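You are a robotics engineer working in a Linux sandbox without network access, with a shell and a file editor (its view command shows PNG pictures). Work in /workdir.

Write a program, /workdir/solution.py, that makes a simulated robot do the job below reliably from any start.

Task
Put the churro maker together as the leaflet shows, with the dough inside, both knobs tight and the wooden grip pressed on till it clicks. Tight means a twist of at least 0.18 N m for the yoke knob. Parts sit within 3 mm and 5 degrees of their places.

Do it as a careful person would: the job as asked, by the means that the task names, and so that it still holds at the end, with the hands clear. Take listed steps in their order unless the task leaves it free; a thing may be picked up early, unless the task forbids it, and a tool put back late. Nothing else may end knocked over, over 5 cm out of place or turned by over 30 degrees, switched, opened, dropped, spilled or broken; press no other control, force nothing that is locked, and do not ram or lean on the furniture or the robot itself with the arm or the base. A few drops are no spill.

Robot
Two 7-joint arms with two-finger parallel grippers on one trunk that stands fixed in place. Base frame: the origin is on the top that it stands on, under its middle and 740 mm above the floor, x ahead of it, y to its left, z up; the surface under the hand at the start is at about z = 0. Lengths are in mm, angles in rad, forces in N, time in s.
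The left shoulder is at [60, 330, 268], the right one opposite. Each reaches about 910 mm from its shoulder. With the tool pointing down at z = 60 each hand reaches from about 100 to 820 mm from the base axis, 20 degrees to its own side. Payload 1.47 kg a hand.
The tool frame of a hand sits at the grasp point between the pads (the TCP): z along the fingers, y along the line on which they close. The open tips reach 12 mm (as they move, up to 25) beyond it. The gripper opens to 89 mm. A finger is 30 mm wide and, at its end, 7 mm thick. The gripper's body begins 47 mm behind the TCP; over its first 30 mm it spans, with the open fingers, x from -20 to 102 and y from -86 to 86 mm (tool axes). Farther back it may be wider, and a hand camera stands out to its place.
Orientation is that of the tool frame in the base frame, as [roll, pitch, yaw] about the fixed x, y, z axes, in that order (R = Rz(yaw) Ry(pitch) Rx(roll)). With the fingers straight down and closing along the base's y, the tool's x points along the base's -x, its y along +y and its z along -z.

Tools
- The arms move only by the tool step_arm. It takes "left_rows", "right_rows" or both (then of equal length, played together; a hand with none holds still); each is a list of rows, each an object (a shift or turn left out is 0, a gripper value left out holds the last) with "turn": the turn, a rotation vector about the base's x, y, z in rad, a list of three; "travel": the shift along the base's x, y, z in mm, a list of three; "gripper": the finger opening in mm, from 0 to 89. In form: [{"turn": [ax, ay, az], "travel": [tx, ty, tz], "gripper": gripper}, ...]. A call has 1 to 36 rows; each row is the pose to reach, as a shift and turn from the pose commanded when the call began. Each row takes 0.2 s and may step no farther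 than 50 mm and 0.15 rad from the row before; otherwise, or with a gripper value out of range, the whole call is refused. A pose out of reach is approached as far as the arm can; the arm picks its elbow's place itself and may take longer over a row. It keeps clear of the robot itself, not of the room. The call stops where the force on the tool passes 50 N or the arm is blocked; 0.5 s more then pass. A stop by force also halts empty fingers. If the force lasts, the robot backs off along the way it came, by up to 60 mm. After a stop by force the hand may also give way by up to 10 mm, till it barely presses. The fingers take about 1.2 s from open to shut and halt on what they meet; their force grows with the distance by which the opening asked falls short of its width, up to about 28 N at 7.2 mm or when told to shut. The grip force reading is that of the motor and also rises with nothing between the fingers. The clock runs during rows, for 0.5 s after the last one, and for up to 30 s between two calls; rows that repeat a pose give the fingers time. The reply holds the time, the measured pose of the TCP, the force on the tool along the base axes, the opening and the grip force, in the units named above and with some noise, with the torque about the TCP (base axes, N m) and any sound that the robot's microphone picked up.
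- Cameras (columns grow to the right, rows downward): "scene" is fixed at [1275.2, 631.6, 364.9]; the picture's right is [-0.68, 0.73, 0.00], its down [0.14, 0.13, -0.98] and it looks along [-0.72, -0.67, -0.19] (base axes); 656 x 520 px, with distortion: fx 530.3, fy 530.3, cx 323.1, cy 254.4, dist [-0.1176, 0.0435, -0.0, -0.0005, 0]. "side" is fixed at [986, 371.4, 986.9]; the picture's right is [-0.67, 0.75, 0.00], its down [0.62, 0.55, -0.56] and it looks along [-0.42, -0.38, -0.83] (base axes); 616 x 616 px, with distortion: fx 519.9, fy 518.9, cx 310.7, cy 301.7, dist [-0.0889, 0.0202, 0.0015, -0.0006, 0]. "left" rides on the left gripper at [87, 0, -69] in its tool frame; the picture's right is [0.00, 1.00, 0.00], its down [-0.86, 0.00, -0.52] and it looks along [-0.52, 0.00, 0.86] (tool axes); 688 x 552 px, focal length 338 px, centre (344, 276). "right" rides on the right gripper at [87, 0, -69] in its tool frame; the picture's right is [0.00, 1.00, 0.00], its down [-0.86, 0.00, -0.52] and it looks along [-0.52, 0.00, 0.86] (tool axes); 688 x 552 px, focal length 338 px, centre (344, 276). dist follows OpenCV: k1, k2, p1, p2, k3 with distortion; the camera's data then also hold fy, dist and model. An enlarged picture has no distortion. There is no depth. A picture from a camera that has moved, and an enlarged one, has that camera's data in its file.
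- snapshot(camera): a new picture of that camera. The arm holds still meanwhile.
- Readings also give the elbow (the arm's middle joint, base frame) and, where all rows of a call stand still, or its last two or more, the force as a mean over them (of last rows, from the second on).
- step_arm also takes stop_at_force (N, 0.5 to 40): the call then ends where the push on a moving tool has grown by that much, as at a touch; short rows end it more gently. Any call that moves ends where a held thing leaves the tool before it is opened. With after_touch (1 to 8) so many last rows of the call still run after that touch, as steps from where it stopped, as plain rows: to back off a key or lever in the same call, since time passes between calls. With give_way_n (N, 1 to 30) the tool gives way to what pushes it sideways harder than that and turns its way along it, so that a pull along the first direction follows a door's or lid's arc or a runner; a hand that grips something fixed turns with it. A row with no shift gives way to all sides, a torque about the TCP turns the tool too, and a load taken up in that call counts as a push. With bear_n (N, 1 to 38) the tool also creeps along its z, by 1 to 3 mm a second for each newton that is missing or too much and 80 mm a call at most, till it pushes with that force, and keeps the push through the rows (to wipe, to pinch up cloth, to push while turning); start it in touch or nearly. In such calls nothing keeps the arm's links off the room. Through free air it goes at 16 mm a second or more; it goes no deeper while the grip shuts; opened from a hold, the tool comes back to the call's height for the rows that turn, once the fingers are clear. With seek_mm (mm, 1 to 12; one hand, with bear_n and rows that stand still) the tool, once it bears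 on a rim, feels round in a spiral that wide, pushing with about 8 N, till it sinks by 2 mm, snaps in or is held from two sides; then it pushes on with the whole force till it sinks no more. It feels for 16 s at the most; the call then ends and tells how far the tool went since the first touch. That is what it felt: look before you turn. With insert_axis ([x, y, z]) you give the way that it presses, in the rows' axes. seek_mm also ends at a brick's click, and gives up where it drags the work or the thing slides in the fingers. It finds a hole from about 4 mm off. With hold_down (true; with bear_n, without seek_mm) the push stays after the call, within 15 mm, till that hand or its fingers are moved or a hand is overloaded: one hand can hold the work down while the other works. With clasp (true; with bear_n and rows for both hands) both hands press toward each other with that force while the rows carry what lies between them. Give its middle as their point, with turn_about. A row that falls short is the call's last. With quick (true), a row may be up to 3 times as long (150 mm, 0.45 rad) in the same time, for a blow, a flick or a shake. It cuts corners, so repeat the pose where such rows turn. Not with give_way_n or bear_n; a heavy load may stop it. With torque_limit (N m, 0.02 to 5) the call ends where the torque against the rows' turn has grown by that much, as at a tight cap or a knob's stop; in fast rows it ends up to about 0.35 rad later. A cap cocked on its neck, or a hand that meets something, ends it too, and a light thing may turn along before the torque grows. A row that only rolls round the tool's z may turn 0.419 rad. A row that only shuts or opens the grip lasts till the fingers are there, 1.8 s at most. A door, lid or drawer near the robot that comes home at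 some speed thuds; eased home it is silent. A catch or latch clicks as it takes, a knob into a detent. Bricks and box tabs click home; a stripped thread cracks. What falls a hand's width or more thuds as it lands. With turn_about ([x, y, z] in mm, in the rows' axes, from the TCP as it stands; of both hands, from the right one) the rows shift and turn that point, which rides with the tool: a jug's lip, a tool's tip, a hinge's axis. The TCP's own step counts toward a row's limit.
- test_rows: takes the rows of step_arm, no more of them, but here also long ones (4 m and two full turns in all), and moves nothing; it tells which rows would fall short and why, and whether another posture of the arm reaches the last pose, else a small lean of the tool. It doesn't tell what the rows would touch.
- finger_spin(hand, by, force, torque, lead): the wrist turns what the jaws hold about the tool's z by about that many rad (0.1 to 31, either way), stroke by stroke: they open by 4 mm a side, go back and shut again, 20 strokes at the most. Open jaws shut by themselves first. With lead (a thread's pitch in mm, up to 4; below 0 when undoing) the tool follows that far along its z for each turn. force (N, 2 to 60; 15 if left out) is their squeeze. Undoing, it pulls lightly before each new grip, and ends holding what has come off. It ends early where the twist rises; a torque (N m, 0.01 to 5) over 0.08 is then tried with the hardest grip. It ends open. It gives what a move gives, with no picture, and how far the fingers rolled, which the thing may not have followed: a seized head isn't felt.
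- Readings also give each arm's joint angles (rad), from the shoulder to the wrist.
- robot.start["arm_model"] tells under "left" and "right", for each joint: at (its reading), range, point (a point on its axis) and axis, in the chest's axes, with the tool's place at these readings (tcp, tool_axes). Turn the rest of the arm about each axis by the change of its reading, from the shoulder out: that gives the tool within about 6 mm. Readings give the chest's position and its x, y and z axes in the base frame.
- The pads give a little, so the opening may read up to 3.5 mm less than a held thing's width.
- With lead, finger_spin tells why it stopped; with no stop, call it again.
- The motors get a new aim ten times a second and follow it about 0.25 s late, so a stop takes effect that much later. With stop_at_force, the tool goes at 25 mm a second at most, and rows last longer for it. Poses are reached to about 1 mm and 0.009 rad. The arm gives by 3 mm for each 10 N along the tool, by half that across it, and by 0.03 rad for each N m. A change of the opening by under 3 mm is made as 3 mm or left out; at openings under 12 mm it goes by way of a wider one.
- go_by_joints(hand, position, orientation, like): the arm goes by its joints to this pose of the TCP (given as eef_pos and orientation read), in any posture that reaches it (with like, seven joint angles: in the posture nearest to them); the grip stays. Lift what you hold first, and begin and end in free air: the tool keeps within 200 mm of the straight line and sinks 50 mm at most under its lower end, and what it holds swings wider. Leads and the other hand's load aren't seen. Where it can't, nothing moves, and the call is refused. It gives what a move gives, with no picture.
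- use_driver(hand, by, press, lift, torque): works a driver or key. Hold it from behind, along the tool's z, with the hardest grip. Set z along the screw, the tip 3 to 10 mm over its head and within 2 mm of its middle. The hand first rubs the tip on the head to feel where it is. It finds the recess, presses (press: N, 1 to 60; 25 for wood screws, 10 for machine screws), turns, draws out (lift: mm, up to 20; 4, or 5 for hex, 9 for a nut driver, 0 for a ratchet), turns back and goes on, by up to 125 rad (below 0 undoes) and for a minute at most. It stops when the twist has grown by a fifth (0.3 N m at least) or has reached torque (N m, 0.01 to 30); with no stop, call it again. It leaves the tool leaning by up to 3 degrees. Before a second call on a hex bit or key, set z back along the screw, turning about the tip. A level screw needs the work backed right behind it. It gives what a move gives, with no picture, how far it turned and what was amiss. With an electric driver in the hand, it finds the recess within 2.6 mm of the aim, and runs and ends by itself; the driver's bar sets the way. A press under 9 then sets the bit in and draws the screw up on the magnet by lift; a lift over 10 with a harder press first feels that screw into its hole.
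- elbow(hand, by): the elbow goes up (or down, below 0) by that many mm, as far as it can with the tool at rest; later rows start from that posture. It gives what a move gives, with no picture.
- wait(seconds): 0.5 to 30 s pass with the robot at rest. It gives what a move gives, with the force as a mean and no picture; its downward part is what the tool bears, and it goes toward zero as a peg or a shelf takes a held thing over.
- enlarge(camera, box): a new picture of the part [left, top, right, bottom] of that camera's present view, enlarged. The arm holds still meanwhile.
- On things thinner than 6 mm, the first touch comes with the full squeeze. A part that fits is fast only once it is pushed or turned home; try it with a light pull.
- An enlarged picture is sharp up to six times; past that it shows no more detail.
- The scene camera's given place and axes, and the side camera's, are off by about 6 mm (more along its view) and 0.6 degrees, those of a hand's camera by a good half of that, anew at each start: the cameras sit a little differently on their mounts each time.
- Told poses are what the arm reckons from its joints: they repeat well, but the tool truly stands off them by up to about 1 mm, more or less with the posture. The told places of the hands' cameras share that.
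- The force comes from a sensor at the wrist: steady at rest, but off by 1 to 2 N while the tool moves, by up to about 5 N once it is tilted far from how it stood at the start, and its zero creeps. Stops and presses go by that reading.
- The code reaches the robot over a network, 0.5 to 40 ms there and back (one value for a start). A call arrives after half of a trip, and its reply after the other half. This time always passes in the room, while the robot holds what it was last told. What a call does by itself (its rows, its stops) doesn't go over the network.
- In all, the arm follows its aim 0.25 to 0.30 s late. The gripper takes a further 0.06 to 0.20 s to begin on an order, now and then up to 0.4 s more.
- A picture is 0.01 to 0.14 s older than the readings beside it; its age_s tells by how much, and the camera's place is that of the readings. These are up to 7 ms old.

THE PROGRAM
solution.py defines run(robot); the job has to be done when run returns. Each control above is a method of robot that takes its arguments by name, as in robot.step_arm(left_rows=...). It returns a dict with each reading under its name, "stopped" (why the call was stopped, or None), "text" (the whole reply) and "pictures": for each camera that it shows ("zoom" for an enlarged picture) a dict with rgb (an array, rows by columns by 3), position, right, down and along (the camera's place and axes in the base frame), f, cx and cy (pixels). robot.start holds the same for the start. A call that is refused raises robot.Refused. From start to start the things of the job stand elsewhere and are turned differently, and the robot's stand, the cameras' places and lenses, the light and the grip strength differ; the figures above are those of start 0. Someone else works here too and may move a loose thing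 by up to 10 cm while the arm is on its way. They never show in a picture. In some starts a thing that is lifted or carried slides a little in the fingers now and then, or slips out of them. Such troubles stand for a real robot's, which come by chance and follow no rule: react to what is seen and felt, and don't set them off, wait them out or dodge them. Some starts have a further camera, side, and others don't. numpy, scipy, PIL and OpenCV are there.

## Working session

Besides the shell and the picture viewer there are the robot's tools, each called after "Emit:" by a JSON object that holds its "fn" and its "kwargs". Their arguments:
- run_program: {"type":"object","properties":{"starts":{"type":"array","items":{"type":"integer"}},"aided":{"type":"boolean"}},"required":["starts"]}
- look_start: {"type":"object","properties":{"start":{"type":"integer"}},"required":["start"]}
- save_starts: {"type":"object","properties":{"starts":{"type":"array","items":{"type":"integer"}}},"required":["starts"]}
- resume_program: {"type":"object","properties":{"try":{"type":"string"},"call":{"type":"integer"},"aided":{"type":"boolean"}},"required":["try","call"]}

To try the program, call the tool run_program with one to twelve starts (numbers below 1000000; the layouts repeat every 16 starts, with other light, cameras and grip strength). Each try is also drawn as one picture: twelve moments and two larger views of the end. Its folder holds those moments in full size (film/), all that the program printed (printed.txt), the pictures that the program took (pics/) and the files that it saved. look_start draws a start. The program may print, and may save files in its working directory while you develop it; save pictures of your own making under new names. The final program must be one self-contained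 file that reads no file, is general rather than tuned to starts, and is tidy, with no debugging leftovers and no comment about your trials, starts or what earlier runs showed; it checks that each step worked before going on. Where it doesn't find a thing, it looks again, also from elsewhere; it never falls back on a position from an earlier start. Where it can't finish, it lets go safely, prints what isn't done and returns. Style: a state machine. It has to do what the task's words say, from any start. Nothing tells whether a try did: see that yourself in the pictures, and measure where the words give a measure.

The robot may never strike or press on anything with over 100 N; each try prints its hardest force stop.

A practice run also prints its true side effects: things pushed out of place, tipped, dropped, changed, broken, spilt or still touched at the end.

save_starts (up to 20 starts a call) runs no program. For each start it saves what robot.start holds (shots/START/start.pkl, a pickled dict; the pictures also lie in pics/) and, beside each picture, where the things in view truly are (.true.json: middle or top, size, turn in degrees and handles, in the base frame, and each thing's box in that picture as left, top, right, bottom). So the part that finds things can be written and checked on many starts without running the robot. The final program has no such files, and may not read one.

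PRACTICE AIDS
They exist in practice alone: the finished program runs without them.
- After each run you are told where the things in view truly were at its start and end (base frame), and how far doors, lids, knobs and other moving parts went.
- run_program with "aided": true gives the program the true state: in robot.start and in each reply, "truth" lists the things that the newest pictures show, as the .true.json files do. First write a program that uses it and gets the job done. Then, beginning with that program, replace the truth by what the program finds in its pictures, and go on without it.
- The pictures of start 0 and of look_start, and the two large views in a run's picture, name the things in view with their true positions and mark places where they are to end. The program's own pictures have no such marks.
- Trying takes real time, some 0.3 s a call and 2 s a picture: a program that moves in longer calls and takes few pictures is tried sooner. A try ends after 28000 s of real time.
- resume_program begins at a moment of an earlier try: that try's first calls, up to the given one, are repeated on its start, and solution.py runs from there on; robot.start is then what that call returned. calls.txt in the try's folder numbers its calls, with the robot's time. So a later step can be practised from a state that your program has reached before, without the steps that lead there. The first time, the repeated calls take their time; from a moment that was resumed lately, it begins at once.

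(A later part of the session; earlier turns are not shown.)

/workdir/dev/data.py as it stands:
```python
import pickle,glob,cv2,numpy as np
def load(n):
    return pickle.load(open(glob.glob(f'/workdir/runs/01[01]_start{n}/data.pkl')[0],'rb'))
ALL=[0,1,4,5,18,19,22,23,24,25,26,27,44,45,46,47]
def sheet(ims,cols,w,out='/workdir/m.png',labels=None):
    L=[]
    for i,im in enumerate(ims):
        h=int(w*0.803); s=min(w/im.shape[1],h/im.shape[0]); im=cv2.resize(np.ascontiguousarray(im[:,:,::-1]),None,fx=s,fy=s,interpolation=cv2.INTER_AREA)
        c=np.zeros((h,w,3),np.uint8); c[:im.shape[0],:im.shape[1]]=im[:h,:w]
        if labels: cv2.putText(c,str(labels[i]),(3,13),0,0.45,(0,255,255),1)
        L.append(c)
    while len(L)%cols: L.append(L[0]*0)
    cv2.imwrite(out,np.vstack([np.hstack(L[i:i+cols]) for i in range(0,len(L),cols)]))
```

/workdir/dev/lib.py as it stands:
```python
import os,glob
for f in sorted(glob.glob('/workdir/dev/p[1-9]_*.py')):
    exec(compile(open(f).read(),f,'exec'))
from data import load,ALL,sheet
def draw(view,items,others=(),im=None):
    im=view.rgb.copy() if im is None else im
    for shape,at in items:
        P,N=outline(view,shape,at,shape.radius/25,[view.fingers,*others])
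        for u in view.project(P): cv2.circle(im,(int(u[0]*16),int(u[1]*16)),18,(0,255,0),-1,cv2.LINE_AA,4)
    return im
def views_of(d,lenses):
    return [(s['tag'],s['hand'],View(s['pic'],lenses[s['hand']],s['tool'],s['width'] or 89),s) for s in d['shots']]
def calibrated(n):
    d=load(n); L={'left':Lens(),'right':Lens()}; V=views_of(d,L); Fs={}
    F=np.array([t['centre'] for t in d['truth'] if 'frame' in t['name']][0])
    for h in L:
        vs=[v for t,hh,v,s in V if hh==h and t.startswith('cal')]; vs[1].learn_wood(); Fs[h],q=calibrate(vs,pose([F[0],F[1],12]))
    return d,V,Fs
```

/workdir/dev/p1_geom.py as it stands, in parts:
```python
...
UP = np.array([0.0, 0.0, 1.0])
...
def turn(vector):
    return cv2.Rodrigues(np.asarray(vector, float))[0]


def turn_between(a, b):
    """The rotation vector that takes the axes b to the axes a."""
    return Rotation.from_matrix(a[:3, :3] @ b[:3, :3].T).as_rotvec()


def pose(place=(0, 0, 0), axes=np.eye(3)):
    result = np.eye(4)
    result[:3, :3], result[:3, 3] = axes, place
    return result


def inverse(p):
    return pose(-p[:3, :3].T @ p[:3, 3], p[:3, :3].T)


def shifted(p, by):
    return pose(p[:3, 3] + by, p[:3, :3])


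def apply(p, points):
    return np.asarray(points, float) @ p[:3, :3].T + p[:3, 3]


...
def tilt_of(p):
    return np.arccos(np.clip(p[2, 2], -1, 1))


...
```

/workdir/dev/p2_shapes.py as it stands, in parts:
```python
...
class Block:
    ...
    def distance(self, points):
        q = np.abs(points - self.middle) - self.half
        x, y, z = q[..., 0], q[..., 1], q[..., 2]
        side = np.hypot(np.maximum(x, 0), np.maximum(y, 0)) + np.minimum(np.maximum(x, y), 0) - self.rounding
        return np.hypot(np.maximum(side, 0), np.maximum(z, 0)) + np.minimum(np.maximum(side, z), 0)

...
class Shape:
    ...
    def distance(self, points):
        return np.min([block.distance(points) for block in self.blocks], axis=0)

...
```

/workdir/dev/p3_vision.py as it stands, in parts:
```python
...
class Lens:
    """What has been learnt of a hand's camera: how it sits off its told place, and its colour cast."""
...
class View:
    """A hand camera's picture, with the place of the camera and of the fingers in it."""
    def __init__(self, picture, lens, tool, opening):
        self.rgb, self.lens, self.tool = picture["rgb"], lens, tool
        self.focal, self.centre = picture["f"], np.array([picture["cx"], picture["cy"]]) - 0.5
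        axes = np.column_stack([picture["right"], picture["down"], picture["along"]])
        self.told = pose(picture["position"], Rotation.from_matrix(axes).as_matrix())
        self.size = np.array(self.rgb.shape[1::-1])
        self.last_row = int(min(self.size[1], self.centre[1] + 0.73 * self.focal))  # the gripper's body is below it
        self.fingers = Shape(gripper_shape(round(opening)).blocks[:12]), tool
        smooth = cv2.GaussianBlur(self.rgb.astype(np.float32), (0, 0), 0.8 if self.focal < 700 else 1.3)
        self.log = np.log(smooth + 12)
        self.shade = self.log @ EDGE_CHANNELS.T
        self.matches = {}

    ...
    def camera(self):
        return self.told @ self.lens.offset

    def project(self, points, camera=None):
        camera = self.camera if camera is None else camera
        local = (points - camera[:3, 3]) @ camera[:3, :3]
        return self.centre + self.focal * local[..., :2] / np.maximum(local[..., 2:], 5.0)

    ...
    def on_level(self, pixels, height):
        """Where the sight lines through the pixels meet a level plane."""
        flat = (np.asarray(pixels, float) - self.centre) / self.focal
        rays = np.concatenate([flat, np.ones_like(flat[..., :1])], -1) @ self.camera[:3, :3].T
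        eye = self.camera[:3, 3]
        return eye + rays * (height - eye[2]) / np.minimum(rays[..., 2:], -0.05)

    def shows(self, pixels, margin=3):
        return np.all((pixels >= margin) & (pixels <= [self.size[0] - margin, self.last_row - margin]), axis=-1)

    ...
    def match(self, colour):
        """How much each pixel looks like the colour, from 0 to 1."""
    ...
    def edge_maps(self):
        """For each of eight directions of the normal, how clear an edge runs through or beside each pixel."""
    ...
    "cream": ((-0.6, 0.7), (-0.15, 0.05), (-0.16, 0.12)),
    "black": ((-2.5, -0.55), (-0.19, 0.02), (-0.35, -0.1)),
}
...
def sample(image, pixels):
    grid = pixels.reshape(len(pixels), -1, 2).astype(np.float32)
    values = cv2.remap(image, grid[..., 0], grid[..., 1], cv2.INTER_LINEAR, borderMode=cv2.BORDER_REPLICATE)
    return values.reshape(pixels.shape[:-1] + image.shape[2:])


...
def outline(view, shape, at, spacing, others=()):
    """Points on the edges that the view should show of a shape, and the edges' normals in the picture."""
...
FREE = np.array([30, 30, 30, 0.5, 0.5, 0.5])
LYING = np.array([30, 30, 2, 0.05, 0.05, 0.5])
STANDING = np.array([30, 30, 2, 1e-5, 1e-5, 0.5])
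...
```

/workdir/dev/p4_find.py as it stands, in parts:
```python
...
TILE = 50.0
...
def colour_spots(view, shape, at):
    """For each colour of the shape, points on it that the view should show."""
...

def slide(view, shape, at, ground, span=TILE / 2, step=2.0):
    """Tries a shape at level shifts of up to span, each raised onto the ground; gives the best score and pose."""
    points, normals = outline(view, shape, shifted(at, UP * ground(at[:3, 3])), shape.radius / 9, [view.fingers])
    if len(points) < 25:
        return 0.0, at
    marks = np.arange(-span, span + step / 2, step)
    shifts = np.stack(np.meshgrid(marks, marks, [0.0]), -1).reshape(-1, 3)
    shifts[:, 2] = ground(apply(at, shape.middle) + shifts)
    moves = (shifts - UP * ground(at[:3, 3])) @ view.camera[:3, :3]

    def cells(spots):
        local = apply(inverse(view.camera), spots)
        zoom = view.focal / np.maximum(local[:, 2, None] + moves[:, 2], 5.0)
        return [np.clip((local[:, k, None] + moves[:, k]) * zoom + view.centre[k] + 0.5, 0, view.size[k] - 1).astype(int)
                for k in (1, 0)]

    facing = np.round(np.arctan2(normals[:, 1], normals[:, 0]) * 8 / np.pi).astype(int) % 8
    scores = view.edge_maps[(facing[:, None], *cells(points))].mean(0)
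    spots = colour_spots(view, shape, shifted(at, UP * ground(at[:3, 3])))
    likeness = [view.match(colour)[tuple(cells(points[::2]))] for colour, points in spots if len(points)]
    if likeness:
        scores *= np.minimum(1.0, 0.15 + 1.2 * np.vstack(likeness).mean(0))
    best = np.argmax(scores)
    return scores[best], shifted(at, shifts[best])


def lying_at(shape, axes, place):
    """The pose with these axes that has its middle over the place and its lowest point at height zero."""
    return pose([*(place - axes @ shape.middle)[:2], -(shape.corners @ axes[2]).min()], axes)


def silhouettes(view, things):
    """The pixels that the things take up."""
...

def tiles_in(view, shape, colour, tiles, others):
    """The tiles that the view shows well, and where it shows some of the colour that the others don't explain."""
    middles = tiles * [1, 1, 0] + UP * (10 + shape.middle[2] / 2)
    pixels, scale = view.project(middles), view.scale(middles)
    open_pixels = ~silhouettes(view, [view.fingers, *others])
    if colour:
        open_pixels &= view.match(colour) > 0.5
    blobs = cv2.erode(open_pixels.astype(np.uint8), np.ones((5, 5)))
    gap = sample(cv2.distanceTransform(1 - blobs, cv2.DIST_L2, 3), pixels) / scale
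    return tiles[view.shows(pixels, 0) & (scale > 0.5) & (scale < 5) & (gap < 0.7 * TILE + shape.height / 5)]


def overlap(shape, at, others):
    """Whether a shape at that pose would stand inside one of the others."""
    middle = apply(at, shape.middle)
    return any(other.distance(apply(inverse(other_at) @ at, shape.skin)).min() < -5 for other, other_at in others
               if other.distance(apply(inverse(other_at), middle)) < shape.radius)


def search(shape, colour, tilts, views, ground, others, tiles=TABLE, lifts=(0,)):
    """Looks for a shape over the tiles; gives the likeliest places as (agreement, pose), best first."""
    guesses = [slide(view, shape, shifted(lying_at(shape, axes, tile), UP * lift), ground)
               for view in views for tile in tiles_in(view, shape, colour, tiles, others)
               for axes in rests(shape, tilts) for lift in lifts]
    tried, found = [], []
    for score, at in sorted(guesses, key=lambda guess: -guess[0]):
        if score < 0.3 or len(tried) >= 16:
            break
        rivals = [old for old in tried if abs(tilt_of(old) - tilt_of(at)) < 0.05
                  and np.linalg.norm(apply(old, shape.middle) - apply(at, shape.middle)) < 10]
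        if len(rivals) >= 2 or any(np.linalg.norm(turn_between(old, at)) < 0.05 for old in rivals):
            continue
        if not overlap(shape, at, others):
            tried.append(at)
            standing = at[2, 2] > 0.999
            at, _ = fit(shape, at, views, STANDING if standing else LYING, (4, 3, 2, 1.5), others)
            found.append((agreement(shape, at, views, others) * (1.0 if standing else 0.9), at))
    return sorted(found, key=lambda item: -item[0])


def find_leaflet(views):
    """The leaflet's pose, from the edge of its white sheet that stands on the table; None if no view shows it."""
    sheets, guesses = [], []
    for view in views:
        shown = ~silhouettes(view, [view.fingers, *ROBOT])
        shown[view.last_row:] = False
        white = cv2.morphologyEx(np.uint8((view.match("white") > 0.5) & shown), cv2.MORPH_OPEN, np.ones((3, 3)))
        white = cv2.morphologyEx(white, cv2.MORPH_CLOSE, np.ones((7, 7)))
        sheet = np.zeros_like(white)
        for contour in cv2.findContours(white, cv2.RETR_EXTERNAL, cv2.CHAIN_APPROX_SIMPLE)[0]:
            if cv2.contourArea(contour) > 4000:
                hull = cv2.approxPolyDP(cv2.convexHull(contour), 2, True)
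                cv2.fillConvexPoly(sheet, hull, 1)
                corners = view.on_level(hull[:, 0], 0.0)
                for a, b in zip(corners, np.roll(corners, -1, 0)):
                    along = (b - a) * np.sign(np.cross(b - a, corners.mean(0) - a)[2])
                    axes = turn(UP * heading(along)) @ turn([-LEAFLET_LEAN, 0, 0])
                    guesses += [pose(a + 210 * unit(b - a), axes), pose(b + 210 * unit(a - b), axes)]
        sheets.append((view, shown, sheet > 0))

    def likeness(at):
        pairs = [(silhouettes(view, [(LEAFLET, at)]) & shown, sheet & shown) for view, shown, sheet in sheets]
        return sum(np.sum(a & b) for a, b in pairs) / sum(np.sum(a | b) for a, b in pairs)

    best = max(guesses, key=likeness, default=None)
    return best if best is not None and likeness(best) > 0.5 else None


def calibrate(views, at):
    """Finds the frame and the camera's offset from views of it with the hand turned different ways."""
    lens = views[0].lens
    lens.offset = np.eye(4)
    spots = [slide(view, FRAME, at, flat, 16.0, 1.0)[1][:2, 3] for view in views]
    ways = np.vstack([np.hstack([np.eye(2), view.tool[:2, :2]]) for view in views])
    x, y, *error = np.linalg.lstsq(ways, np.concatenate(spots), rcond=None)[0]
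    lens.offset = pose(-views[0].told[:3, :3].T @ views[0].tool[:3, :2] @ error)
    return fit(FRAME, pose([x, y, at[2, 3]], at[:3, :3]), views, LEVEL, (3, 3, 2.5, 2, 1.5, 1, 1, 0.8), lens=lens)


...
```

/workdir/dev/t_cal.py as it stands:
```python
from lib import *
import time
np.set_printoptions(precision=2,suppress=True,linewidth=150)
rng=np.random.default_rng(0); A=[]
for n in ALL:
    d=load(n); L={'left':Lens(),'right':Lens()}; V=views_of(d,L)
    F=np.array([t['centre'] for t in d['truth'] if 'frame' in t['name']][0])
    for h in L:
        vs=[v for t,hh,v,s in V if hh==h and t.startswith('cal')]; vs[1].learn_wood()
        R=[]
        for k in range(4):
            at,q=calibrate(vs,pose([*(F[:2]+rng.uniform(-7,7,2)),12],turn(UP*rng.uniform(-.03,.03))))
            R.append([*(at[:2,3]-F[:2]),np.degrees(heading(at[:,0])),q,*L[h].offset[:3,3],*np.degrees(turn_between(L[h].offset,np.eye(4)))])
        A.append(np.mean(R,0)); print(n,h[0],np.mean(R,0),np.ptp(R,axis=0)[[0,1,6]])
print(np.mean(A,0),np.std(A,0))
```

```bash
cd /workdir/dev; python - <<'E'
s=open('p4_find.py').read()
a=s.index('def slide'); b=s.index('def lying_at')
s=s[:a]+'''def slide(view, shape, at, ground, span=TILE / 2, unexplained=None):
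    """Tries a shape at level shifts of up to span, each raised onto the ground; gives the best score and pose."""
    rise = UP * ground(apply(at, shape.middle))
    at = shifted(at, rise)
    points, normals = outline(view, shape, at, shape.radius / 9, [view.fingers])
    if len(points) < 25:
        return 0.0, at
    marks = np.linspace(-span, span, int(span * np.clip(view.scale(at[:3, 3]), 0.8, 2)) + 1)
    shifts = np.stack(np.meshgrid(marks, marks, [0.0]), -1).reshape(-1, 3) - rise
    shifts[:, 2] += ground(apply(at, shape.middle) + shifts)
    moves = shifts @ view.camera[:3, :3]

    def cells(spots):
        local = apply(inverse(view.camera), spots)[:, None] + moves
        pixels = view.centre + 0.5 + view.focal * local[..., :2] / np.maximum(local[..., 2:], 5.0)
        return tuple(np.clip(pixels[..., k], 0, view.size[k] - 1).astype(int) for k in (1, 0))

    facing = np.round(np.arctan2(normals[:, 1], normals[:, 0]) * 8 / np.pi).astype(int) % 8
    scores = view.edge_maps[(facing[:, None], *cells(points))].mean(0)
    likeness = []
    for colour, spots in colour_spots(view, shape, at):
        where = cells(spots[::2])
        likeness.append(view.match(colour)[where] * (1 if unexplained is None else unexplained[where]))
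    if sum(map(len, likeness)):
        scores *= np.minimum(1.0, 0.15 + 1.2 * np.vstack(likeness).mean(0))
    best = np.argmax(scores)
    return scores[best], shifted(at, shifts[best])


'''+s[b:]
a=s.index('def tiles_in'); b=s.index('def overlap')
s=s[:a]+'''def tiles_in(view, shape, colour, tiles, unexplained):
    """The tiles that the view shows well, with some unexplained pixels of the colour near them."""
    middles = tiles * [1, 1, 0] + UP * (10 + shape.middle[2] / 2)
    pixels, scale = view.project(middles), view.scale(middles)
    blobs = cv2.erode(np.uint8(unexplained & (view.match(colour) > 0.5) if colour else unexplained), np.ones((5, 5)))
    gap = sample(cv2.distanceTransform(1 - blobs, cv2.DIST_L2, 3), pixels) / scale
    return tiles[view.shows(pixels, 0) & (scale > 0.5) & (scale < 4) & (gap < 0.7 * TILE + shape.height / 5)]


'''+s[b:]
a=s.index('    guesses = [slide'); b=s.index('    tried, found')
s=s[:a]+'''    guesses = []
    for view in views:
        if view.is_wide:
            unexplained = ~silhouettes(view, [view.fingers, *others])
            guesses += [slide(view, shape, shifted(lying_at(shape, axes, tile), UP * lift), ground, TILE / 2, unexplained)
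                        for tile in tiles_in(view, shape, colour, tiles, unexplained)
                        for axes in rests(shape, tilts) for lift in lifts]
'''+s[b:]
s=s.replace("flat, 16.0, 1.0)","flat, 16.0)").replace("(4, 3, 2, 1.5), others)","(4, 3, 2, 1.5, 1), others)")
open('p4_find.py','w').write(s)
s=open('p3_vision.py').read()
s=s.replace("        smooth = cv2.GaussianBlur(self.rgb.astype(np.float32), (0, 0), 0.8 if self.focal < 700 else 1.3)","        self.is_wide = self.focal < 400\n        smooth = cv2.GaussianBlur(self.rgb.astype(np.float32), (0, 0), 0.8 if self.focal < 700 else 1.3)")
s=s.replace("LYING = np.array([30, 30, 2, 0.05, 0.05, 0.5])","LYING = np.array([30, 30, 2, 0.08, 0.08, 0.5])")
open('p3_vision.py','w').write(s)
E
cat > t_meas.py <<'E'
from lib import *
import time,sys
np.set_printoptions(precision=2,suppress=True,linewidth=170)
K={'star nozzle':NOZZLE_KIND,'yoke bar':YOKE_KIND,'plunger grip':GRIP_KIND,'plunger':PLUNGER_KIND,'dough barrel':BARREL_KIND,'roll of dough':DOUGH_KIND,'yoke knob':KNOB_KIND}
ims=[];lab=[]
for n in (list(map(int,sys.argv[1:])) or ALL):
    d,V,Fs=calibrated(n); line='%2d'%n; t0=time.time()
    for i,(t,h,v,s) in enumerate(V):
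        if not t.startswith('look'): continue
        F=Fs[h]; B=shifted(F,[0,30,-12]); ground=lambda P: 12.0*(BOARD.distance(apply(inverse(B),P*[1,1,0]+UP*6))<0)
        name=t[5:]; k=K[name]; vs=[x[2] for x in V[i:i+3]]; c=vs[1].on_level(vs[1].size/2,40)
        tr=min([x for x in d['truth'] if x['name']==name],key=lambda x:np.linalg.norm(np.array(x['centre'])-c))
        others=[(FRAME,F),(RING,shifted(F,[170,-30,0]))]+ROBOT
        r=search(k.shape,k.colour,k.tilts,vs,ground,others,np.array([tr['centre']])+[5,-4,0],lifts=(0,12) if k is YOKE_KIND else (0,))
        if not r: line+=' | %s NONE'%k.name; ims.append(vs[0].rgb); lab.append(n); continue
        s,at=r[0]; e=np.linalg.norm(apply(at,k.shape.middle)-tr['centre']); dt=np.degrees(tilt_of(at))-tr['tilt']
        alt=max([s2 for s2,a2 in r if a2[:3,2]@at[:3,2]<.98]+[0])
        line+=' | %s%s %.2f/%.2f e%.1f'%(k.name[:3],'T%d'%tr['tilt'] if tr['tilt'] else '',s,alt,e)+(' dT%.0f'%dt if abs(dt)>1 else '')
        if e>3 or abs(dt)>3 or tr['tilt'] or s<.5: ims.append(draw(vs[2],[(k.shape,at)],others)); lab.append('%d %.2f'%(n,s))
    print(line,'%.0fs'%(time.time()-t0),flush=True)
sheet(ims[:20],5,400,labels=lab)
E
OMP_NUM_THREADS=1 timeout 560 python t_meas.py
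```

```text
 0 | bar 0.86/0.47 e1.0 | noz 0.92/0.54 e1.3 | plu 0.89/0.43 e1.1 | kno 0.70/0.65 e1.8 | kno 0.70/0.66 e1.0 | gri 0.96/0.70 e1.3 | dou 0.76/0.42 e0.8 | yok 0.93/0.00 e1.2 7s
 1 | noz 0.85/0.47 e0.6 | bar 0.88/0.59 e1.4 | kno 0.57/0.52 e1.8 | pluT19 0.70/0.39 e0.6 | gri 0.95/0.66 e1.0 | knoT90 0.75/0.47 e1.6 | dou 0.68/0.36 e0.5 | yok 0.86/0.00 e1.8 7s
 4 | bar 0.89/0.64 e2.7 | plu 0.88/0.41 e1.4 | nozT46 0.76/0.42 e0.6 dT1 | gri 0.95/0.64 e1.7 | kno 0.73/0.65 e1.8 | kno 0.73/0.65 e2.0 | dou 0.60/0.33 e0.9 | yok 0.93/0.00 e1.5 9s
 5 | bar 0.90/0.49 e2.4 | nozT46 0.77/0.44 e3.1 | plu 0.85/0.35 e2.1 | knoT90 0.73/0.52 e2.3 | kno 0.68/0.63 e2.1 | gri 0.95/0.69 e1.3 | dou 0.69/0.36 e0.6 | yok 0.93/0.00 e1.4 8s
18 | bar 0.63/0.45 e2.7 | noz 0.71/0.48 e2.6 | plu 0.81/0.42 e1.4 | kno 0.53/0.51 e1.5 | kno 0.66/0.62 e1.1 | gri 0.77/0.71 e1.8 | dou 0.67/0.35 e2.0 | yok 0.88/0.00 e1.1 8s
19 | bar 0.92/0.57 e1.8 | noz 0.57/0.37 e1.4 | plu 0.85/0.35 e1.3 | kno 0.68/0.66 e2.5 | gri 0.93/0.63 e1.7 | kno 0.66/0.64 e2.3 | dou 0.65/0.38 e0.7 | yok 0.86/0.00 e2.1 8s
22 | bar 0.89/0.63 e1.3 | noz 0.77/0.51 e2.1 | plu 0.84/0.39 e0.9 | gri 0.93/0.71 e1.2 | kno 0.63/0.61 e1.7 | kno 0.67/0.59 e2.4 | dou 0.70/0.38 e1.3 | yok 0.90/0.00 e1.1 8s
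23 | bar 0.91/0.62 e1.7 | noz 0.88/0.52 e0.9 | gri 0.95/0.74 e1.9 | plu 0.83/0.36 e1.0 | kno 0.67/0.65 e1.6 | kno 0.71/0.65 e1.7 | dou 0.69/0.35 e1.5 | yok 0.86/0.00 e2.0 8s
24 | bar 0.86/0.64 e2.1 | nozT46 0.79/0.43 e1.8 | plu 0.83/0.40 e1.2 | kno 0.55/0.55 e1.6 | kno 0.63/0.63 e2.4 | gri 0.93/0.68 e1.7 | dou 0.73/0.44 e1.2 | yok 0.88/0.00 e1.5 8s
25 | bar 0.84/0.47 e1.5 | noz 0.88/0.58 e1.4 | plu 0.80/0.43 e0.9 | kno 0.67/0.66 e1.8 | gri 0.95/0.70 e1.7 | kno 0.71/0.61 e1.9 | dou 0.73/0.39 e0.9 | yok 0.93/0.00 e1.1 8s
26 | bar 0.83/0.45 e2.1 | nozT46 0.74/0.32 e2.8 | plu 0.87/0.37 e1.8 | kno 0.71/0.62 e2.0 | gri 0.96/0.66 e2.6 | kno 0.74/0.65 e2.5 | dou 0.67/0.34 e1.3 | yok 0.90/0.00 e1.8 7s
27 | bar 0.90/0.59 e1.1 | noz 0.91/0.52 e0.2 | plu 0.86/0.38 e0.7 | gri 0.95/0.70 e1.5 | kno 0.69/0.66 e1.6 | kno 0.65/0.60 e1.7 | dou 0.69/0.39 e1.1 | yok 0.90/0.00 e1.4 7s
44 | noz 0.88/0.58 e0.9 | bar 0.90/0.56 e1.5 | plu 0.88/0.39 e1.1 | knob NONE | gri 0.94/0.66 e1.0 | kno 0.68/0.63 e1.5 | dou 0.69/0.38 e1.4 | yok 0.92/0.00 e1.2 7s
45 | bar 0.89/0.52 e1.2 | noz 0.87/0.54 e0.8 | plu 0.88/0.38 e0.9 | kno 0.73/0.65 e2.4 | gri 0.89/0.68 e1.4 | kno 0.67/0.63 e2.5 | dou 0.76/0.39 e0.8 | yok 0.93/0.00 e1.3 9s
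46 | bar 0.91/0.63 e1.4 | noz 0.87/0.55 e0.6 | plu 0.88/0.38 e0.7 | kno 0.70/0.65 e1.2 | gri 0.95/0.68 e1.6 | kno 0.73/0.64 e1.2 | dou 0.65/0.37 e1.3 | yok 0.87/0.00 e0.8 8s
47 | bar 0.88/0.62 e2.0 | noz 0.66/0.47 e1.1 | plu 0.85/0.38 e0.9 | kno 0.63/0.62 e1.9 | gri 0.94/0.63 e1.9 | kno 0.66/0.65 e1.4 | dou 0.71/0.40 e0.6 | yok 0.90/0.00 e1.3 8s
```

View /workdir/m.png

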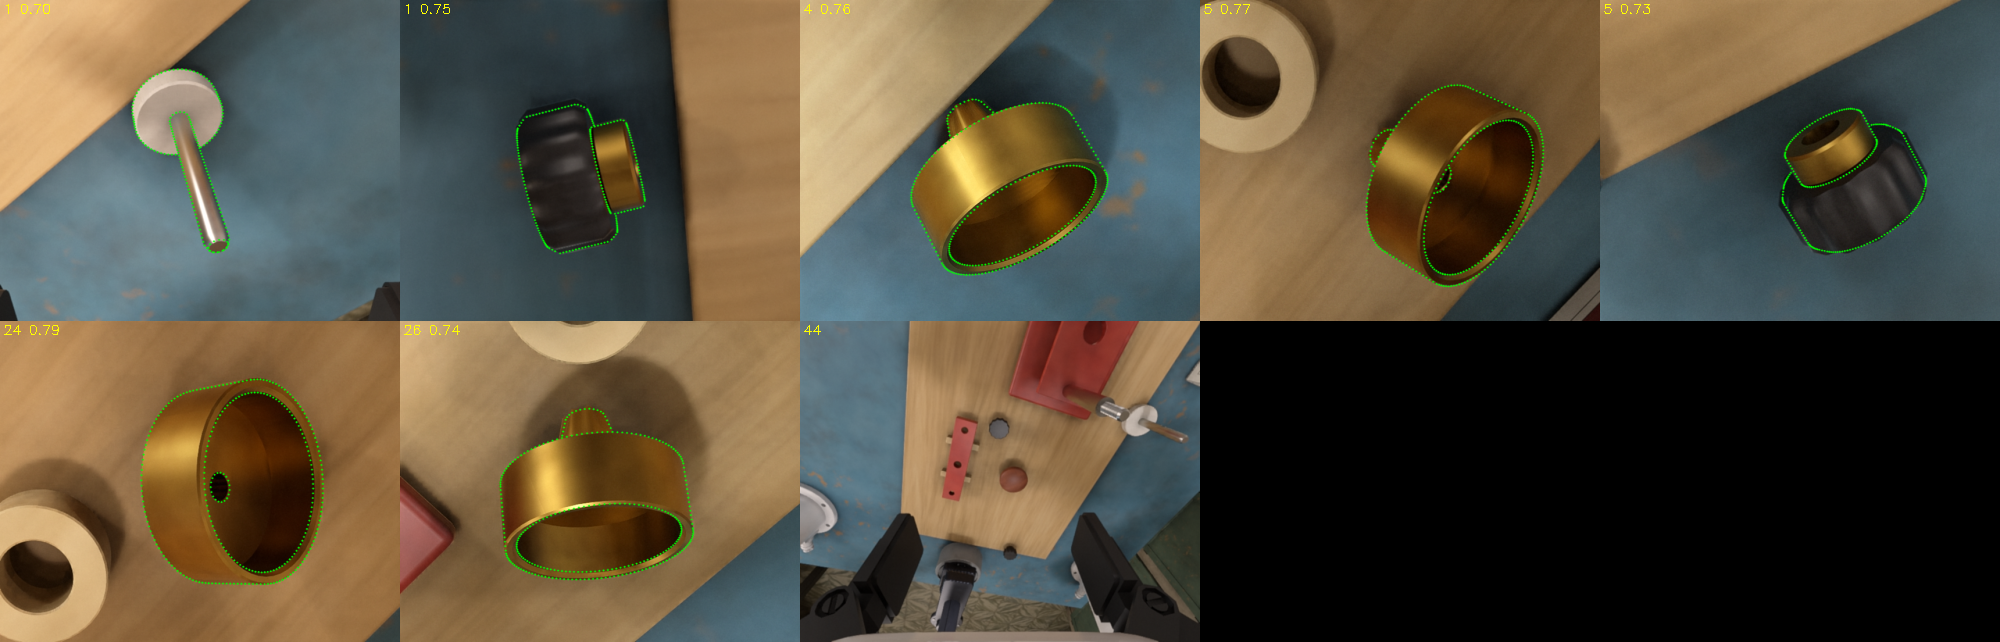

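```bash
cd /workdir/dev; sed -i 's/"black": ((-2.5, -0.55)/"black": ((-2.5, -0.3)/' p3_vision.py
cat > x.py <<'E'
def run(robot):
    np.set_printoptions(precision=2,suppress=True,linewidth=170)
    def T(r,h='right'): return pose(r[h+'_eef_pos'],Rotation.from_euler('xyz',r[h+'_orientation']).as_matrix())
    def show(tag,r): print(tag,r.get('time'),np.array(r['right_eef_pos']),np.array(r['right_orientation'])*57.3)
    show('s',robot.start)
    r=robot.test_rows(right_rows=[dict(travel=[100,0,0]),dict(travel=[100,0,0],turn=[0,0,2.5]),dict(travel=[600,0,-200],turn=[0,0,2.5]),dict(travel=[-300,200,-200],turn=[0,0,2.5])]); print(r)
    r=robot.test_rows(right_rows=[dict(travel=[100,0,0]),dict(travel=[100,0,0],turn=[0,0,-2.5])]); print(r)
    r=robot.test_rows(right_rows=[dict(travel=[100,0,0]),dict(travel=[100,0,0],turn=[0,0,1.5])]); print(r)
    for mode in range(4):
        sg=1 if mode%2==0 else -1
        s=np.arange(1,6)/5 if mode<2 else np.array([.1,.28,.48,.68,.85,.96,1,1])
        r=robot.step_arm(right_rows=[dict(travel=[0,sg*220*k,0],turn=[0,0,sg*.6*k]) for k in s]); show('moved',r)
        for i in range(3):
            r=robot.snapshot(camera='right'); p=r['pictures']['right']
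            if mode==0 and i==0: print(r.keys(), r['text'])
            print('   snap',r.get('time'),np.array(p['position']),np.array(p['along'])*57.3,p['age_s'])
        for i in range(2):
            r=robot.wait(seconds=.5); show('   wait',r)
        p=robot.snapshot(camera='right')['pictures']['right']; print('   snap',np.array(p['position']),np.array(p['along'])*57.3)
        print('   mount',(inverse(T(r))@pose(p['position'],np.column_stack([p['right'],p['down'],p['along']]))).round(4).tolist())
E
cat p1_geom.py x.py > ../solution.py
```

```text
(no output)
```

Emit:
{"fn": "run_program", "kwargs": {"starts": [18]}}

```text
start 18: the program ran to its end; ended at 18 s after 31 calls; force stops 0; side effects: none; picture: runs/012_start18/film.png
truly, at the start (base frame, mm): star nozzle middle [734.0, -81.0, 34.0], turned 78.0 degrees; dough barrel middle [868.0, -26.0, 55.0], turned 34.0 degrees; roll of dough middle [614.0, 65.0, 41.0], turned 29.0 degrees; plunger middle [325.0, -177.0, 57.0], turned 58.0 degrees; yoke bar middle [310.0, 50.0, 30.0], turned -180.0 degrees; yoke knob middle [253.0, 2.0, 23.0], turned -24.0 degrees; yoke knob middle [241.0, -132.0, 23.0], turned -141.0 degrees; plunger grip middle [165.0, -146.0, 29.0], turned -169.0 degrees; churro maker frame middle [510.0, -55.0, 98.0], turned -180.0 degrees; churro work board middle [510.0, -25.0, 19.0], turned -180.0 degrees
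truly, at the end (base frame, mm): star nozzle middle [734.0, -81.0, 34.0], turned 78.0 degrees; dough barrel middle [868.0, -26.0, 55.0], turned 34.0 degrees; roll of dough middle [614.0, 65.0, 41.0], turned 29.0 degrees; plunger middle [325.0, -177.0, 57.0], turned 58.0 degrees; yoke bar middle [310.0, 50.0, 30.0], turned -180.0 degrees; yoke knob middle [253.0, 2.0, 23.0], turned -24.0 degrees; yoke knob middle [241.0, -132.0, 23.0], turned -141.0 degrees; plunger grip middle [165.0, -146.0, 29.0], turned -169.0 degrees; churro maker frame middle [510.0, -55.0, 98.0], turned -180.0 degrees; churro work board middle [510.0, -25.0, 19.0], turned -180.0 degrees
t pose)', 'right hand would fall short': 'row 2 (row 2: joint 7 at its end (1 is at the shoulder); short by 0.0 mm and 0.384 rad; another posture of the arm reaches the last pose)', 'pictures': {}}
moved 2.4 [398.4 -16.7 283.2] [-180.04   -0.06 -145.6 ]
dict_keys(['stopped', 'text', 'taken', 'pictures']) taken
   snap None [326.5 -65.4 352.1] [ 24.43  16.73 -49.06] 0.109
   snap None [326.5 -65.5 352.3] [ 24.43  16.74 -49.05] 0.116
   snap None [326.5 -65.5 352.3] [ 24.43  16.74 -49.05] 0.126
   wait 3.5 [398.3 -16.7 283.4] [-180.04   -0.06 -145.6 ]
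   wait 4.5 [398.3 -16.7 283.4] [-180.04   -0.06 -145.6 ]
   snap [326.4 -65.4 352.3] [ 24.44  16.74 -49.05]
   mount [[-0.0004, -0.8555, -0.5179, 86.9083], [1.0001, -0.0002, -0.0004, 0.4834], [0.0002, -0.5179, 0.8555, -68.8129], [0.0, 0.0, 0.0, 1.0]]
moved 6.9 [ 398.5 -234.2  283.4] [ 179.92   -0.11 -179.81]
   snap None [ 311.  -234.5  352.6] [ 29.59   0.23 -49.07] 0.115
   snap None [ 311.  -234.4  352.6] [ 29.59   0.23 -49.07] 0.112
   snap None [ 311.  -234.4  352.6] [ 29.6    0.23 -49.07] 0.132
   wait 8.0 [ 398.4 -234.2  283.5] [ 179.92   -0.11 -179.81]
   wait 9.0 [ 398.4 -234.2  283.4] [ 179.92   -0.11 -179.81]
   snap [ 311.  -234.5  352.6] [ 29.61   0.26 -49.05]
   mount [[-0.0003, -0.8551, -0.5185, 87.5387], [1.0, -0.001, 0.0014, 0.1239], [-0.0017, -0.5185, 0.8551, -69.025], [0.0, 0.0, 0.0, 1.0]]
moved 11.9 [398.1 -15.8 283.4] [-179.92    0.11 -145.48]
   snap None [325.8 -64.8 352. ] [ 24.61  16.78 -48.95] 0.125
   snap None [325.8 -64.8 352. ] [ 24.6   16.78 -48.95] 0.122
   snap None [325.8 -64.8 352. ] [ 24.6   16.78 -48.95] 0.119
   wait 13.0 [398.1 -15.8 283.4] [-179.92    0.11 -145.6 ]
   wait 14.0 [398.1 -15.8 283.4] [-179.92    0.11 -145.6 ]
   snap [325.8 -64.8 352. ] [ 24.6   16.77 -48.96]
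   mount [[-0.0002, -0.8555, -0.5179, 87.2016], [1.0, -0.0003, 0.0002, 0.3244], [-0.0004, -0.5179, 0.8554, -68.7751], [0.0, 0.0, 0.0, 1.0]]
moved 16.3 [ 397.9 -235.9  283.3] [-180.04    0.23  179.86]
   snap None [ 310.4 -235.5  351.8] [ 29.89  -0.02 -48.88] 0.114
   snap None [ 310.4 -235.5  351.8] [ 29.89  -0.02 -48.88] 0.124
   snap None [ 310.4 -235.5  351.8] [ 29.89  -0.02 -48.88] 0.121
   wait 17.4 [ 398.  -235.7  283.3] [-180.04    0.23  179.86]
   wait 18.4 [ 398.  -235.7  283.3] [-180.04    0.23  179.86]
   snap [ 310.5 -235.4  351.8] [ 29.89  -0.02 -48.88]
   mount [[-0.0004, -0.8552, -0.5183, 87.2258], [1.0, -0.0009, 0.0006, 0.1012], [-0.001, -0.5183, 0.8552, -68.8494], [0.0, 0.0, 0.0, 1.0]]
```

```bash
cd /workdir/dev; head -c 2500 ../runs/012_start18/printed.txt; cat > t.py <<'E'
from lib import *
np.set_printoptions(precision=2,suppress=True,linewidth=170)
for n in ALL[:6]:
    d=load(n)
    for h in('left','right'):
        E=[]
        for s in d['shots']:
            if s['hand']==h:
                v=View(s['pic'],Lens(),s['tool'],89); M=np.array([[0,1,0],[-.8554,0,-.5179],[-.5179,0,.8554]]).T
                T=v.told@inverse(pose([87,0,-69],M)); E.append(np.r_[T[:3,3]-s['tool'][:3,3],np.degrees(turn_between(T,s['tool']))])
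        print(n,h,np.median(E,0),np.std(E,0))
E
python t.py
cat > x.py <<'E'
def run(robot):
    np.set_printoptions(precision=2,suppress=True,linewidth=170)
    def T(r,h='right'): return pose(r[h+'_eef_pos'],Rotation.from_euler('xyz',r[h+'_orientation']).as_matrix())
    C=[T(robot.start)]
    def mv(tag,d,n=1,a=0,hold=0,**k):
        r=robot.step_arm(right_rows=[dict(travel=list(np.array(d)*min(i,n)/n),turn=[0,0,a*min(i,n)/n]) for i in range(1,n+1+hold)],**k)
        C[0]=pose(C[0][:3,3]+d,turn([0,0,a])@C[0][:3,:3]); p=robot.snapshot(camera='right')['pictures']['right']
        M=np.array([[0,1,0],[-.8554,0,-.5179],[-.5179,0,.8554]]).T; K=pose(p['position'],Rotation.from_matrix(np.column_stack([p['right'],p['down'],p['along']])).as_matrix())@inverse(pose([87,0,-69],M))
        print(tag,r['time'],T(r)[:3,3]-C[0][:3,3],np.degrees(turn_between(T(r),C[0])),K[:3,3]-T(r)[:3,3])
    mv('far',[100,180,0],5,2.,2) if 0 else mv('far',[100,180,0],15,2.,2)
    for i in range(3): mv('still',[0,0,0])
    for i in range(5): mv('down2',[0,0,-2])
    for i in range(3): mv('down10',[0,0,-10],4)
    for i in range(3): mv('down10f',[0,0,-10],4,stop_at_force=5)
    for i in range(4): mv('x.5',[.5,0,0])
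    for i in range(4): mv('x-.5',[-.5,0,0])
    for i in range(3): mv('up',[0,0,30],2); mv('down',[0,0,-30],2)
E
cat p1_geom.py x.py > ../solution.py
```

```text
s 0.0 [ 398.5 -235.6  283.8] [-180.04    0.    180.04]
{'stopped': None, 'text': 'right hand would fall short: row 2, 3, 4 (row 2: joint 7 at its end (1 is at the shoulder); short by 0.0 mm and 1.396 rad; another posture of the arm reaches the last pose)', 'right hand would fall short': 'row 2, 3, 4 (row 2: joint 7 at its end (1 is at the shoulder); short by 0.0 mm and 1.396 rad; another posture of the arm reaches the last pose)', 'pictures': {}}
{'stopped': None, 'text': 'every row is in reach', 'every row is in reach': '', 'pictures': {}}
{'stopped': None, 'text': 'right hand would fall short: row 2 (row 2: joint 7 at its end (1 is at the shoulder); short by 0.0 mm and 0.384 rad; another posture of the arm reaches the last pose)', 'right hand would fall short': 'row 2 (row 2: joint 7 at its end (1 is at the shoulder); short by 0.0 mm and 0.384 rad; another posture of the arm reaches the last pose)', 'pictures': {}}
moved 2.4 [398.4 -16.7 283.2] [-180.04   -0.06 -145.6 ]
dict_keys(['stopped', 'text', 'taken', 'pictures']) taken
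   snap None [326.5 -65.4 352.1] [ 24.43  16.73 -49.06] 0.109
   snap None [326.5 -65.5 352.3] [ 24.43  16.74 -49.05] 0.116
   snap None [326.5 -65.5 352.3] [ 24.43  16.74 -49.05] 0.126
   wait 3.5 [398.3 -16.7 283.4] [-180.04   -0.06 -145.6 ]
   wait 4.5 [398.3 -16.7 283.4] [-180.04   -0.06 -145.6 ]
   snap [326.4 -65.4 352.3] [ 24.44  16.74 -49.05]
   mount [[-0.0004, -0.8555, -0.5179, 86.9083], [1.0001, -0.0002, -0.0004, 0.4834], [0.0002, -0.5179, 0.8555, -68.8129], [0.0, 0.0, 0.0, 1.0]]
moved 6.9 [ 398.5 -234.2  283.4] [ 179.92   -0.11 -179.81]
   snap None [ 311.  -234.5  352.6] [ 29.59   0.23 -49.07] 0.115
   snap None [ 311.  -234.4  352.6] [ 29.59   0.23 -49.07] 0.112
   snap None [ 311.  -234.4  352.6] [ 29.6    0.23 -49.07] 0.132
   wait 8.0 [ 398.4 -234.2  283.5] [ 179.92   -0.11 -179.81]
   wait 9.0 [ 398.4 -234.2  283.4] [ 179.92   -0.11 -179.81]
   snap [ 311.  -234.5  352.6] [ 29.61   0.26 -49.05]
   mount [[-0.0003, -0.8551, -0.5185, 87.5387], [1.0, -0.001, 0.0014, 0.1239], [-0.0017, -0.5185, 0.8551, -69.025], [0.0, 0.0, 0.0, 1.0]]
moved 11.9 [398.1 -15.8 283.4] [-179.92    0.11 -145.48]
   snap None [325.8 -64.8 352. ] [ 24.61  16.78 -48.95] 0.125
   snap None [325.8 -64.8 352. ] [ 24.6   16.78 -48.95] 0.122
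   snap None [325.8 -64.8 352. ] [ 24.6   16.78 -48.95] 0.119
   wait 13.0 [398.1 -15.8 283.4] [-179.92    0.11 -145.6 ]
   wait 14.0 [398.1 -15.8 283.4] [-179.92    0.11 -145.6 ]
   snap [325.8 -64.8 352. ] [ 0 left [ 0.21  0.49 -0.6  -0.05 -0.1   0.01] [0.15 0.26 0.09 0.04 0.06 0.02]
0 right [ 0.28  0.47 -0.51 -0.02 -0.1   0.01] [0.16 0.2  0.18 0.06 0.04 0.04]
1 left [-0.28  0.36 -0.51 -0.12 -0.03  0.04] [0.23 0.29 0.17 0.04 0.03 0.05]
1 right [-0.28  0.32 -0.32 -0.08 -0.06  0.04] [0.2  0.2  0.21 0.05 0.04 0.05]
4 left [ 0.03  0.63 -0.63  0.08  0.01 -0.03] [0.24 0.17 0.16 0.03 0.04 0.03]
4 right [ 0.21  0.63 -0.53  0.1  -0.02  0.01] [0.25 0.22 0.25 0.05 0.04 0.04]
5 left [-0.12 -0.46 -0.55 -0.11 -0.04 -0.05] [0.25 0.2  0.13 0.05 0.06 0.04]
5 right [-0.19 -0.71 -0.44 -0.01 -0.06 -0.02] [0.26 0.17 0.33 0.05 0.05 0.07]
18 left [-0.4   0.3  -0.45  0.03 -0.07  0.01] [0.22 0.12 0.21 0.04 0.06 0.02]
18 right [-0.61  0.19 -0.31  0.09 -0.15 -0.  ] [0.19 0.24 0.2  0.06 0.05 0.04]
19 left [ 0.07  0.56 -1.29  0.05  0.06 -0.08] [0.53 0.55 0.21 0.03 0.06 0.05]
19 right [ 0.12 -0.19 -0.15  0.09  0.02 -0.09] [0.15 0.18 0.16 0.04 0.05 0.04]
```

Emit:
{"fn": "run_program", "kwargs": {"starts": [18]}}

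```text
start 18: the program ran to its end; ended at 33 s after 58 calls; force stops 0; side effects: none; picture: runs/013_start18/film.png
truly, at the start (base frame, mm): star nozzle middle [734.0, -81.0, 34.0], turned 78.0 degrees; dough barrel middle [868.0, -26.0, 55.0], turned 34.0 degrees; roll of dough middle [614.0, 65.0, 41.0], turned 29.0 degrees; plunger middle [325.0, -177.0, 57.0], turned 58.0 degrees; yoke bar middle [310.0, 50.0, 30.0], turned -180.0 degrees; yoke knob middle [253.0, 2.0, 23.0], turned -24.0 degrees; yoke knob middle [241.0, -132.0, 23.0], turned -141.0 degrees; plunger grip middle [165.0, -146.0, 29.0], turned -169.0 degrees; churro maker frame middle [510.0, -55.0, 98.0], turned -180.0 degrees; churro work board middle [510.0, -25.0, 19.0], turned -180.0 degrees
truly, at the end (base frame, mm): star nozzle middle [734.0, -81.0, 34.0], turned 78.0 degrees; dough barrel middle [868.0, -26.0, 55.0], turned 34.0 degrees; roll of dough middle [614.0, 65.0, 41.0], turned 29.0 degrees; plunger middle [325.0, -177.0, 57.0], turned 58.0 degrees; yoke bar middle [310.0, 50.0, 30.0], turned -180.0 degrees; yoke knob middle [253.0, 2.0, 23.0], turned -24.0 degrees; yoke knob middle [241.0, -132.0, 23.0], turned -141.0 degrees; plunger grip middle [165.0, -146.0, 29.0], turned -169.0 degrees; churro maker frame middle [510.0, -55.0, 98.0], turned -180.0 degrees; churro work board middle [510.0, -25.0, 19.0], turned -180.0 degrees
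far 3.0 [-32.2 -57.4  -1. ] [ -0.18   0.05 -36.72] [-0.36  0.56 -0.28]
still 3.7 [-32.4 -57.6  -0.5] [ -0.23  -0.07 -36.83] [-0.11  0.59 -0.29]
still 4.5 [-32.4 -57.6  -0.3] [ -0.23  -0.07 -36.83] [-0.1   0.6  -0.48]
still 5.3 [-32.4 -57.6  -0.3] [ -0.23  -0.07 -36.83] [-0.11  0.6  -0.48]
down2 6.0 [-32.2 -57.5  -0.7] [ -0.23  -0.07 -36.83] [-0.39  0.18  0.  ]
down2 6.8 [-32.1 -57.4  -0.8] [ -0.23  -0.07 -36.83] [-0.51  0.28 -0.01]
down2 7.6 [-32.2 -57.6   0.2] [ -0.11  -0.06 -36.83] [-0.4   0.38 -0.28]
down2 8.3 [-32.2 -57.9  -0.6] [ -0.23  -0.07 -36.83] [-0.17  0.47 -0.21]
down2 9.1 [-32.1 -57.7  -0.7] [ -0.24   0.04 -36.83] [-0.35  0.33 -0.06]
down10 11.3 [-32.8 -57.9   0.1] [ -0.23  -0.07 -36.83] [-0.11  0.49 -0.39]
down10 13.4 [-32.5 -58.8   0. ] [ -0.06   0.59 -37.23] [-0.22  0.23 -0.  ]
down10 14.8 [-33.7 -58.1   0.1] [ -0.06   0.59 -37.23] [-0.27  0.56 -0.48]
down10f 16.2 [-33.3 -58.7   1.3] [ -0.18   0.58 -37.29] [-0.77  0.5  -0.05]
down10f 17.7 [-34.1 -60.   -0.4] [ -0.23   0.57 -37.86] [-0.28  0.42  0.12]
down10f 19.2 [-34.4 -58.5   1.3] [ -0.3    0.68 -37.75] [-0.34  0.2   0.17]
x.5 20.0 [-34.8 -58.7   1.4] [ -0.23   0.57 -37.81] [-0.31  0.26  0.14]
x.5 20.7 [-35.2 -59.    1.5] [ -0.23   0.57 -37.81] [-0.36  0.21  0.11]
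x.5 21.5 [-35.8 -58.8   1.1] [ -0.23   0.57 -37.81] [-0.36  0.17  0.16]
x.5 23.2 [-35.1 -58.5   2.5] [ -0.35   0.56 -37.81] [-0.22  0.49 -0.03]
x-.5 24.7 [-35.7 -58.2   1.8] [ -0.34   0.5  -37.69] [-0.23  0.39 -0.15]
x-.5 25.5 [-35.3 -58.3   1.6] [ -0.35   0.56 -37.81] [-0.16  0.49 -0.13]
x-.5 26.2 [-34.7 -58.3   1.6] [ -0.35   0.56 -37.81] [-0.25  0.5  -0.12]
x-.5 27.0 [-35.2 -58.2   1.6] [ -0.35   0.56 -37.81] [-0.33  0.33 -0.4 ]
up 28.1 [-35.  -58.2   2.2] [ -0.35   0.56 -37.81] [-0.43  0.37 -0.15]
down 29.2 [-35.1 -58.2   1.9] [ -0.23   0.57 -37.81] [-0.33  0.42  0.01]
up 30.2 [-35.6 -58.2   2. ] [ -0.35   0.56 -37.81] [-0.09  0.59 -0.11]
down 31.2 [-35.2 -57.8   2.1] [ -0.23   0.57 -37.81] [-0.6   0.56 -0.14]
up 32.2 [-35.5 -58.4   1.3] [ -0.35   0.56 -37.81] [-0.07  0.44 -0.1 ]
down 33.1 [-35.2 -58.2   1.8] [ -0.23   0.57 -37.81] [-0.23  0.47 -0.23]
```

```bash
cat /workdir/runs/013_start18/printed.txt | head -14
```

```text
far 3.0 [-32.2 -57.4  -1. ] [ -0.18   0.05 -36.72] [-0.36  0.56 -0.28]
still 3.7 [-32.4 -57.6  -0.5] [ -0.23  -0.07 -36.83] [-0.11  0.59 -0.29]
still 4.5 [-32.4 -57.6  -0.3] [ -0.23  -0.07 -36.83] [-0.1   0.6  -0.48]
still 5.3 [-32.4 -57.6  -0.3] [ -0.23  -0.07 -36.83] [-0.11  0.6  -0.48]
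down2 6.0 [-32.2 -57.5  -0.7] [ -0.23  -0.07 -36.83] [-0.39  0.18  0.  ]
down2 6.8 [-32.1 -57.4  -0.8] [ -0.23  -0.07 -36.83] [-0.51  0.28 -0.01]
down2 7.6 [-32.2 -57.6   0.2] [ -0.11  -0.06 -36.83] [-0.4   0.38 -0.28]
down2 8.3 [-32.2 -57.9  -0.6] [ -0.23  -0.07 -36.83] [-0.17  0.47 -0.21]
down2 9.1 [-32.1 -57.7  -0.7] [ -0.24   0.04 -36.83] [-0.35  0.33 -0.06]
down10 11.3 [-32.8 -57.9   0.1] [ -0.23  -0.07 -36.83] [-0.11  0.49 -0.39]
down10 13.4 [-32.5 -58.8   0. ] [ -0.06   0.59 -37.23] [-0.22  0.23 -0.  ]
down10 14.8 [-33.7 -58.1   0.1] [ -0.06   0.59 -37.23] [-0.27  0.56 -0.48]
down10f 16.2 [-33.3 -58.7   1.3] [ -0.18   0.58 -37.29] [-0.77  0.5  -0.05]
down10f 17.7 [-34.1 -60.   -0.4] [ -0.23   0.57 -37.86] [-0.28  0.42  0.12]
```

```bash
cd /workdir/dev; sed -i "s/mv('far',\[100,180,0\],5,2.,2) if 0 else mv('far',\[100,180,0\],15,2.,2)/mv('far',[100,180,0],18,-2.5,2)/; s/,K\[:3,3\]-T(r)\[:3,3\])/)/" x.py; cat p1_geom.py x.py > ../solution.py
```

```text
(no output)
```

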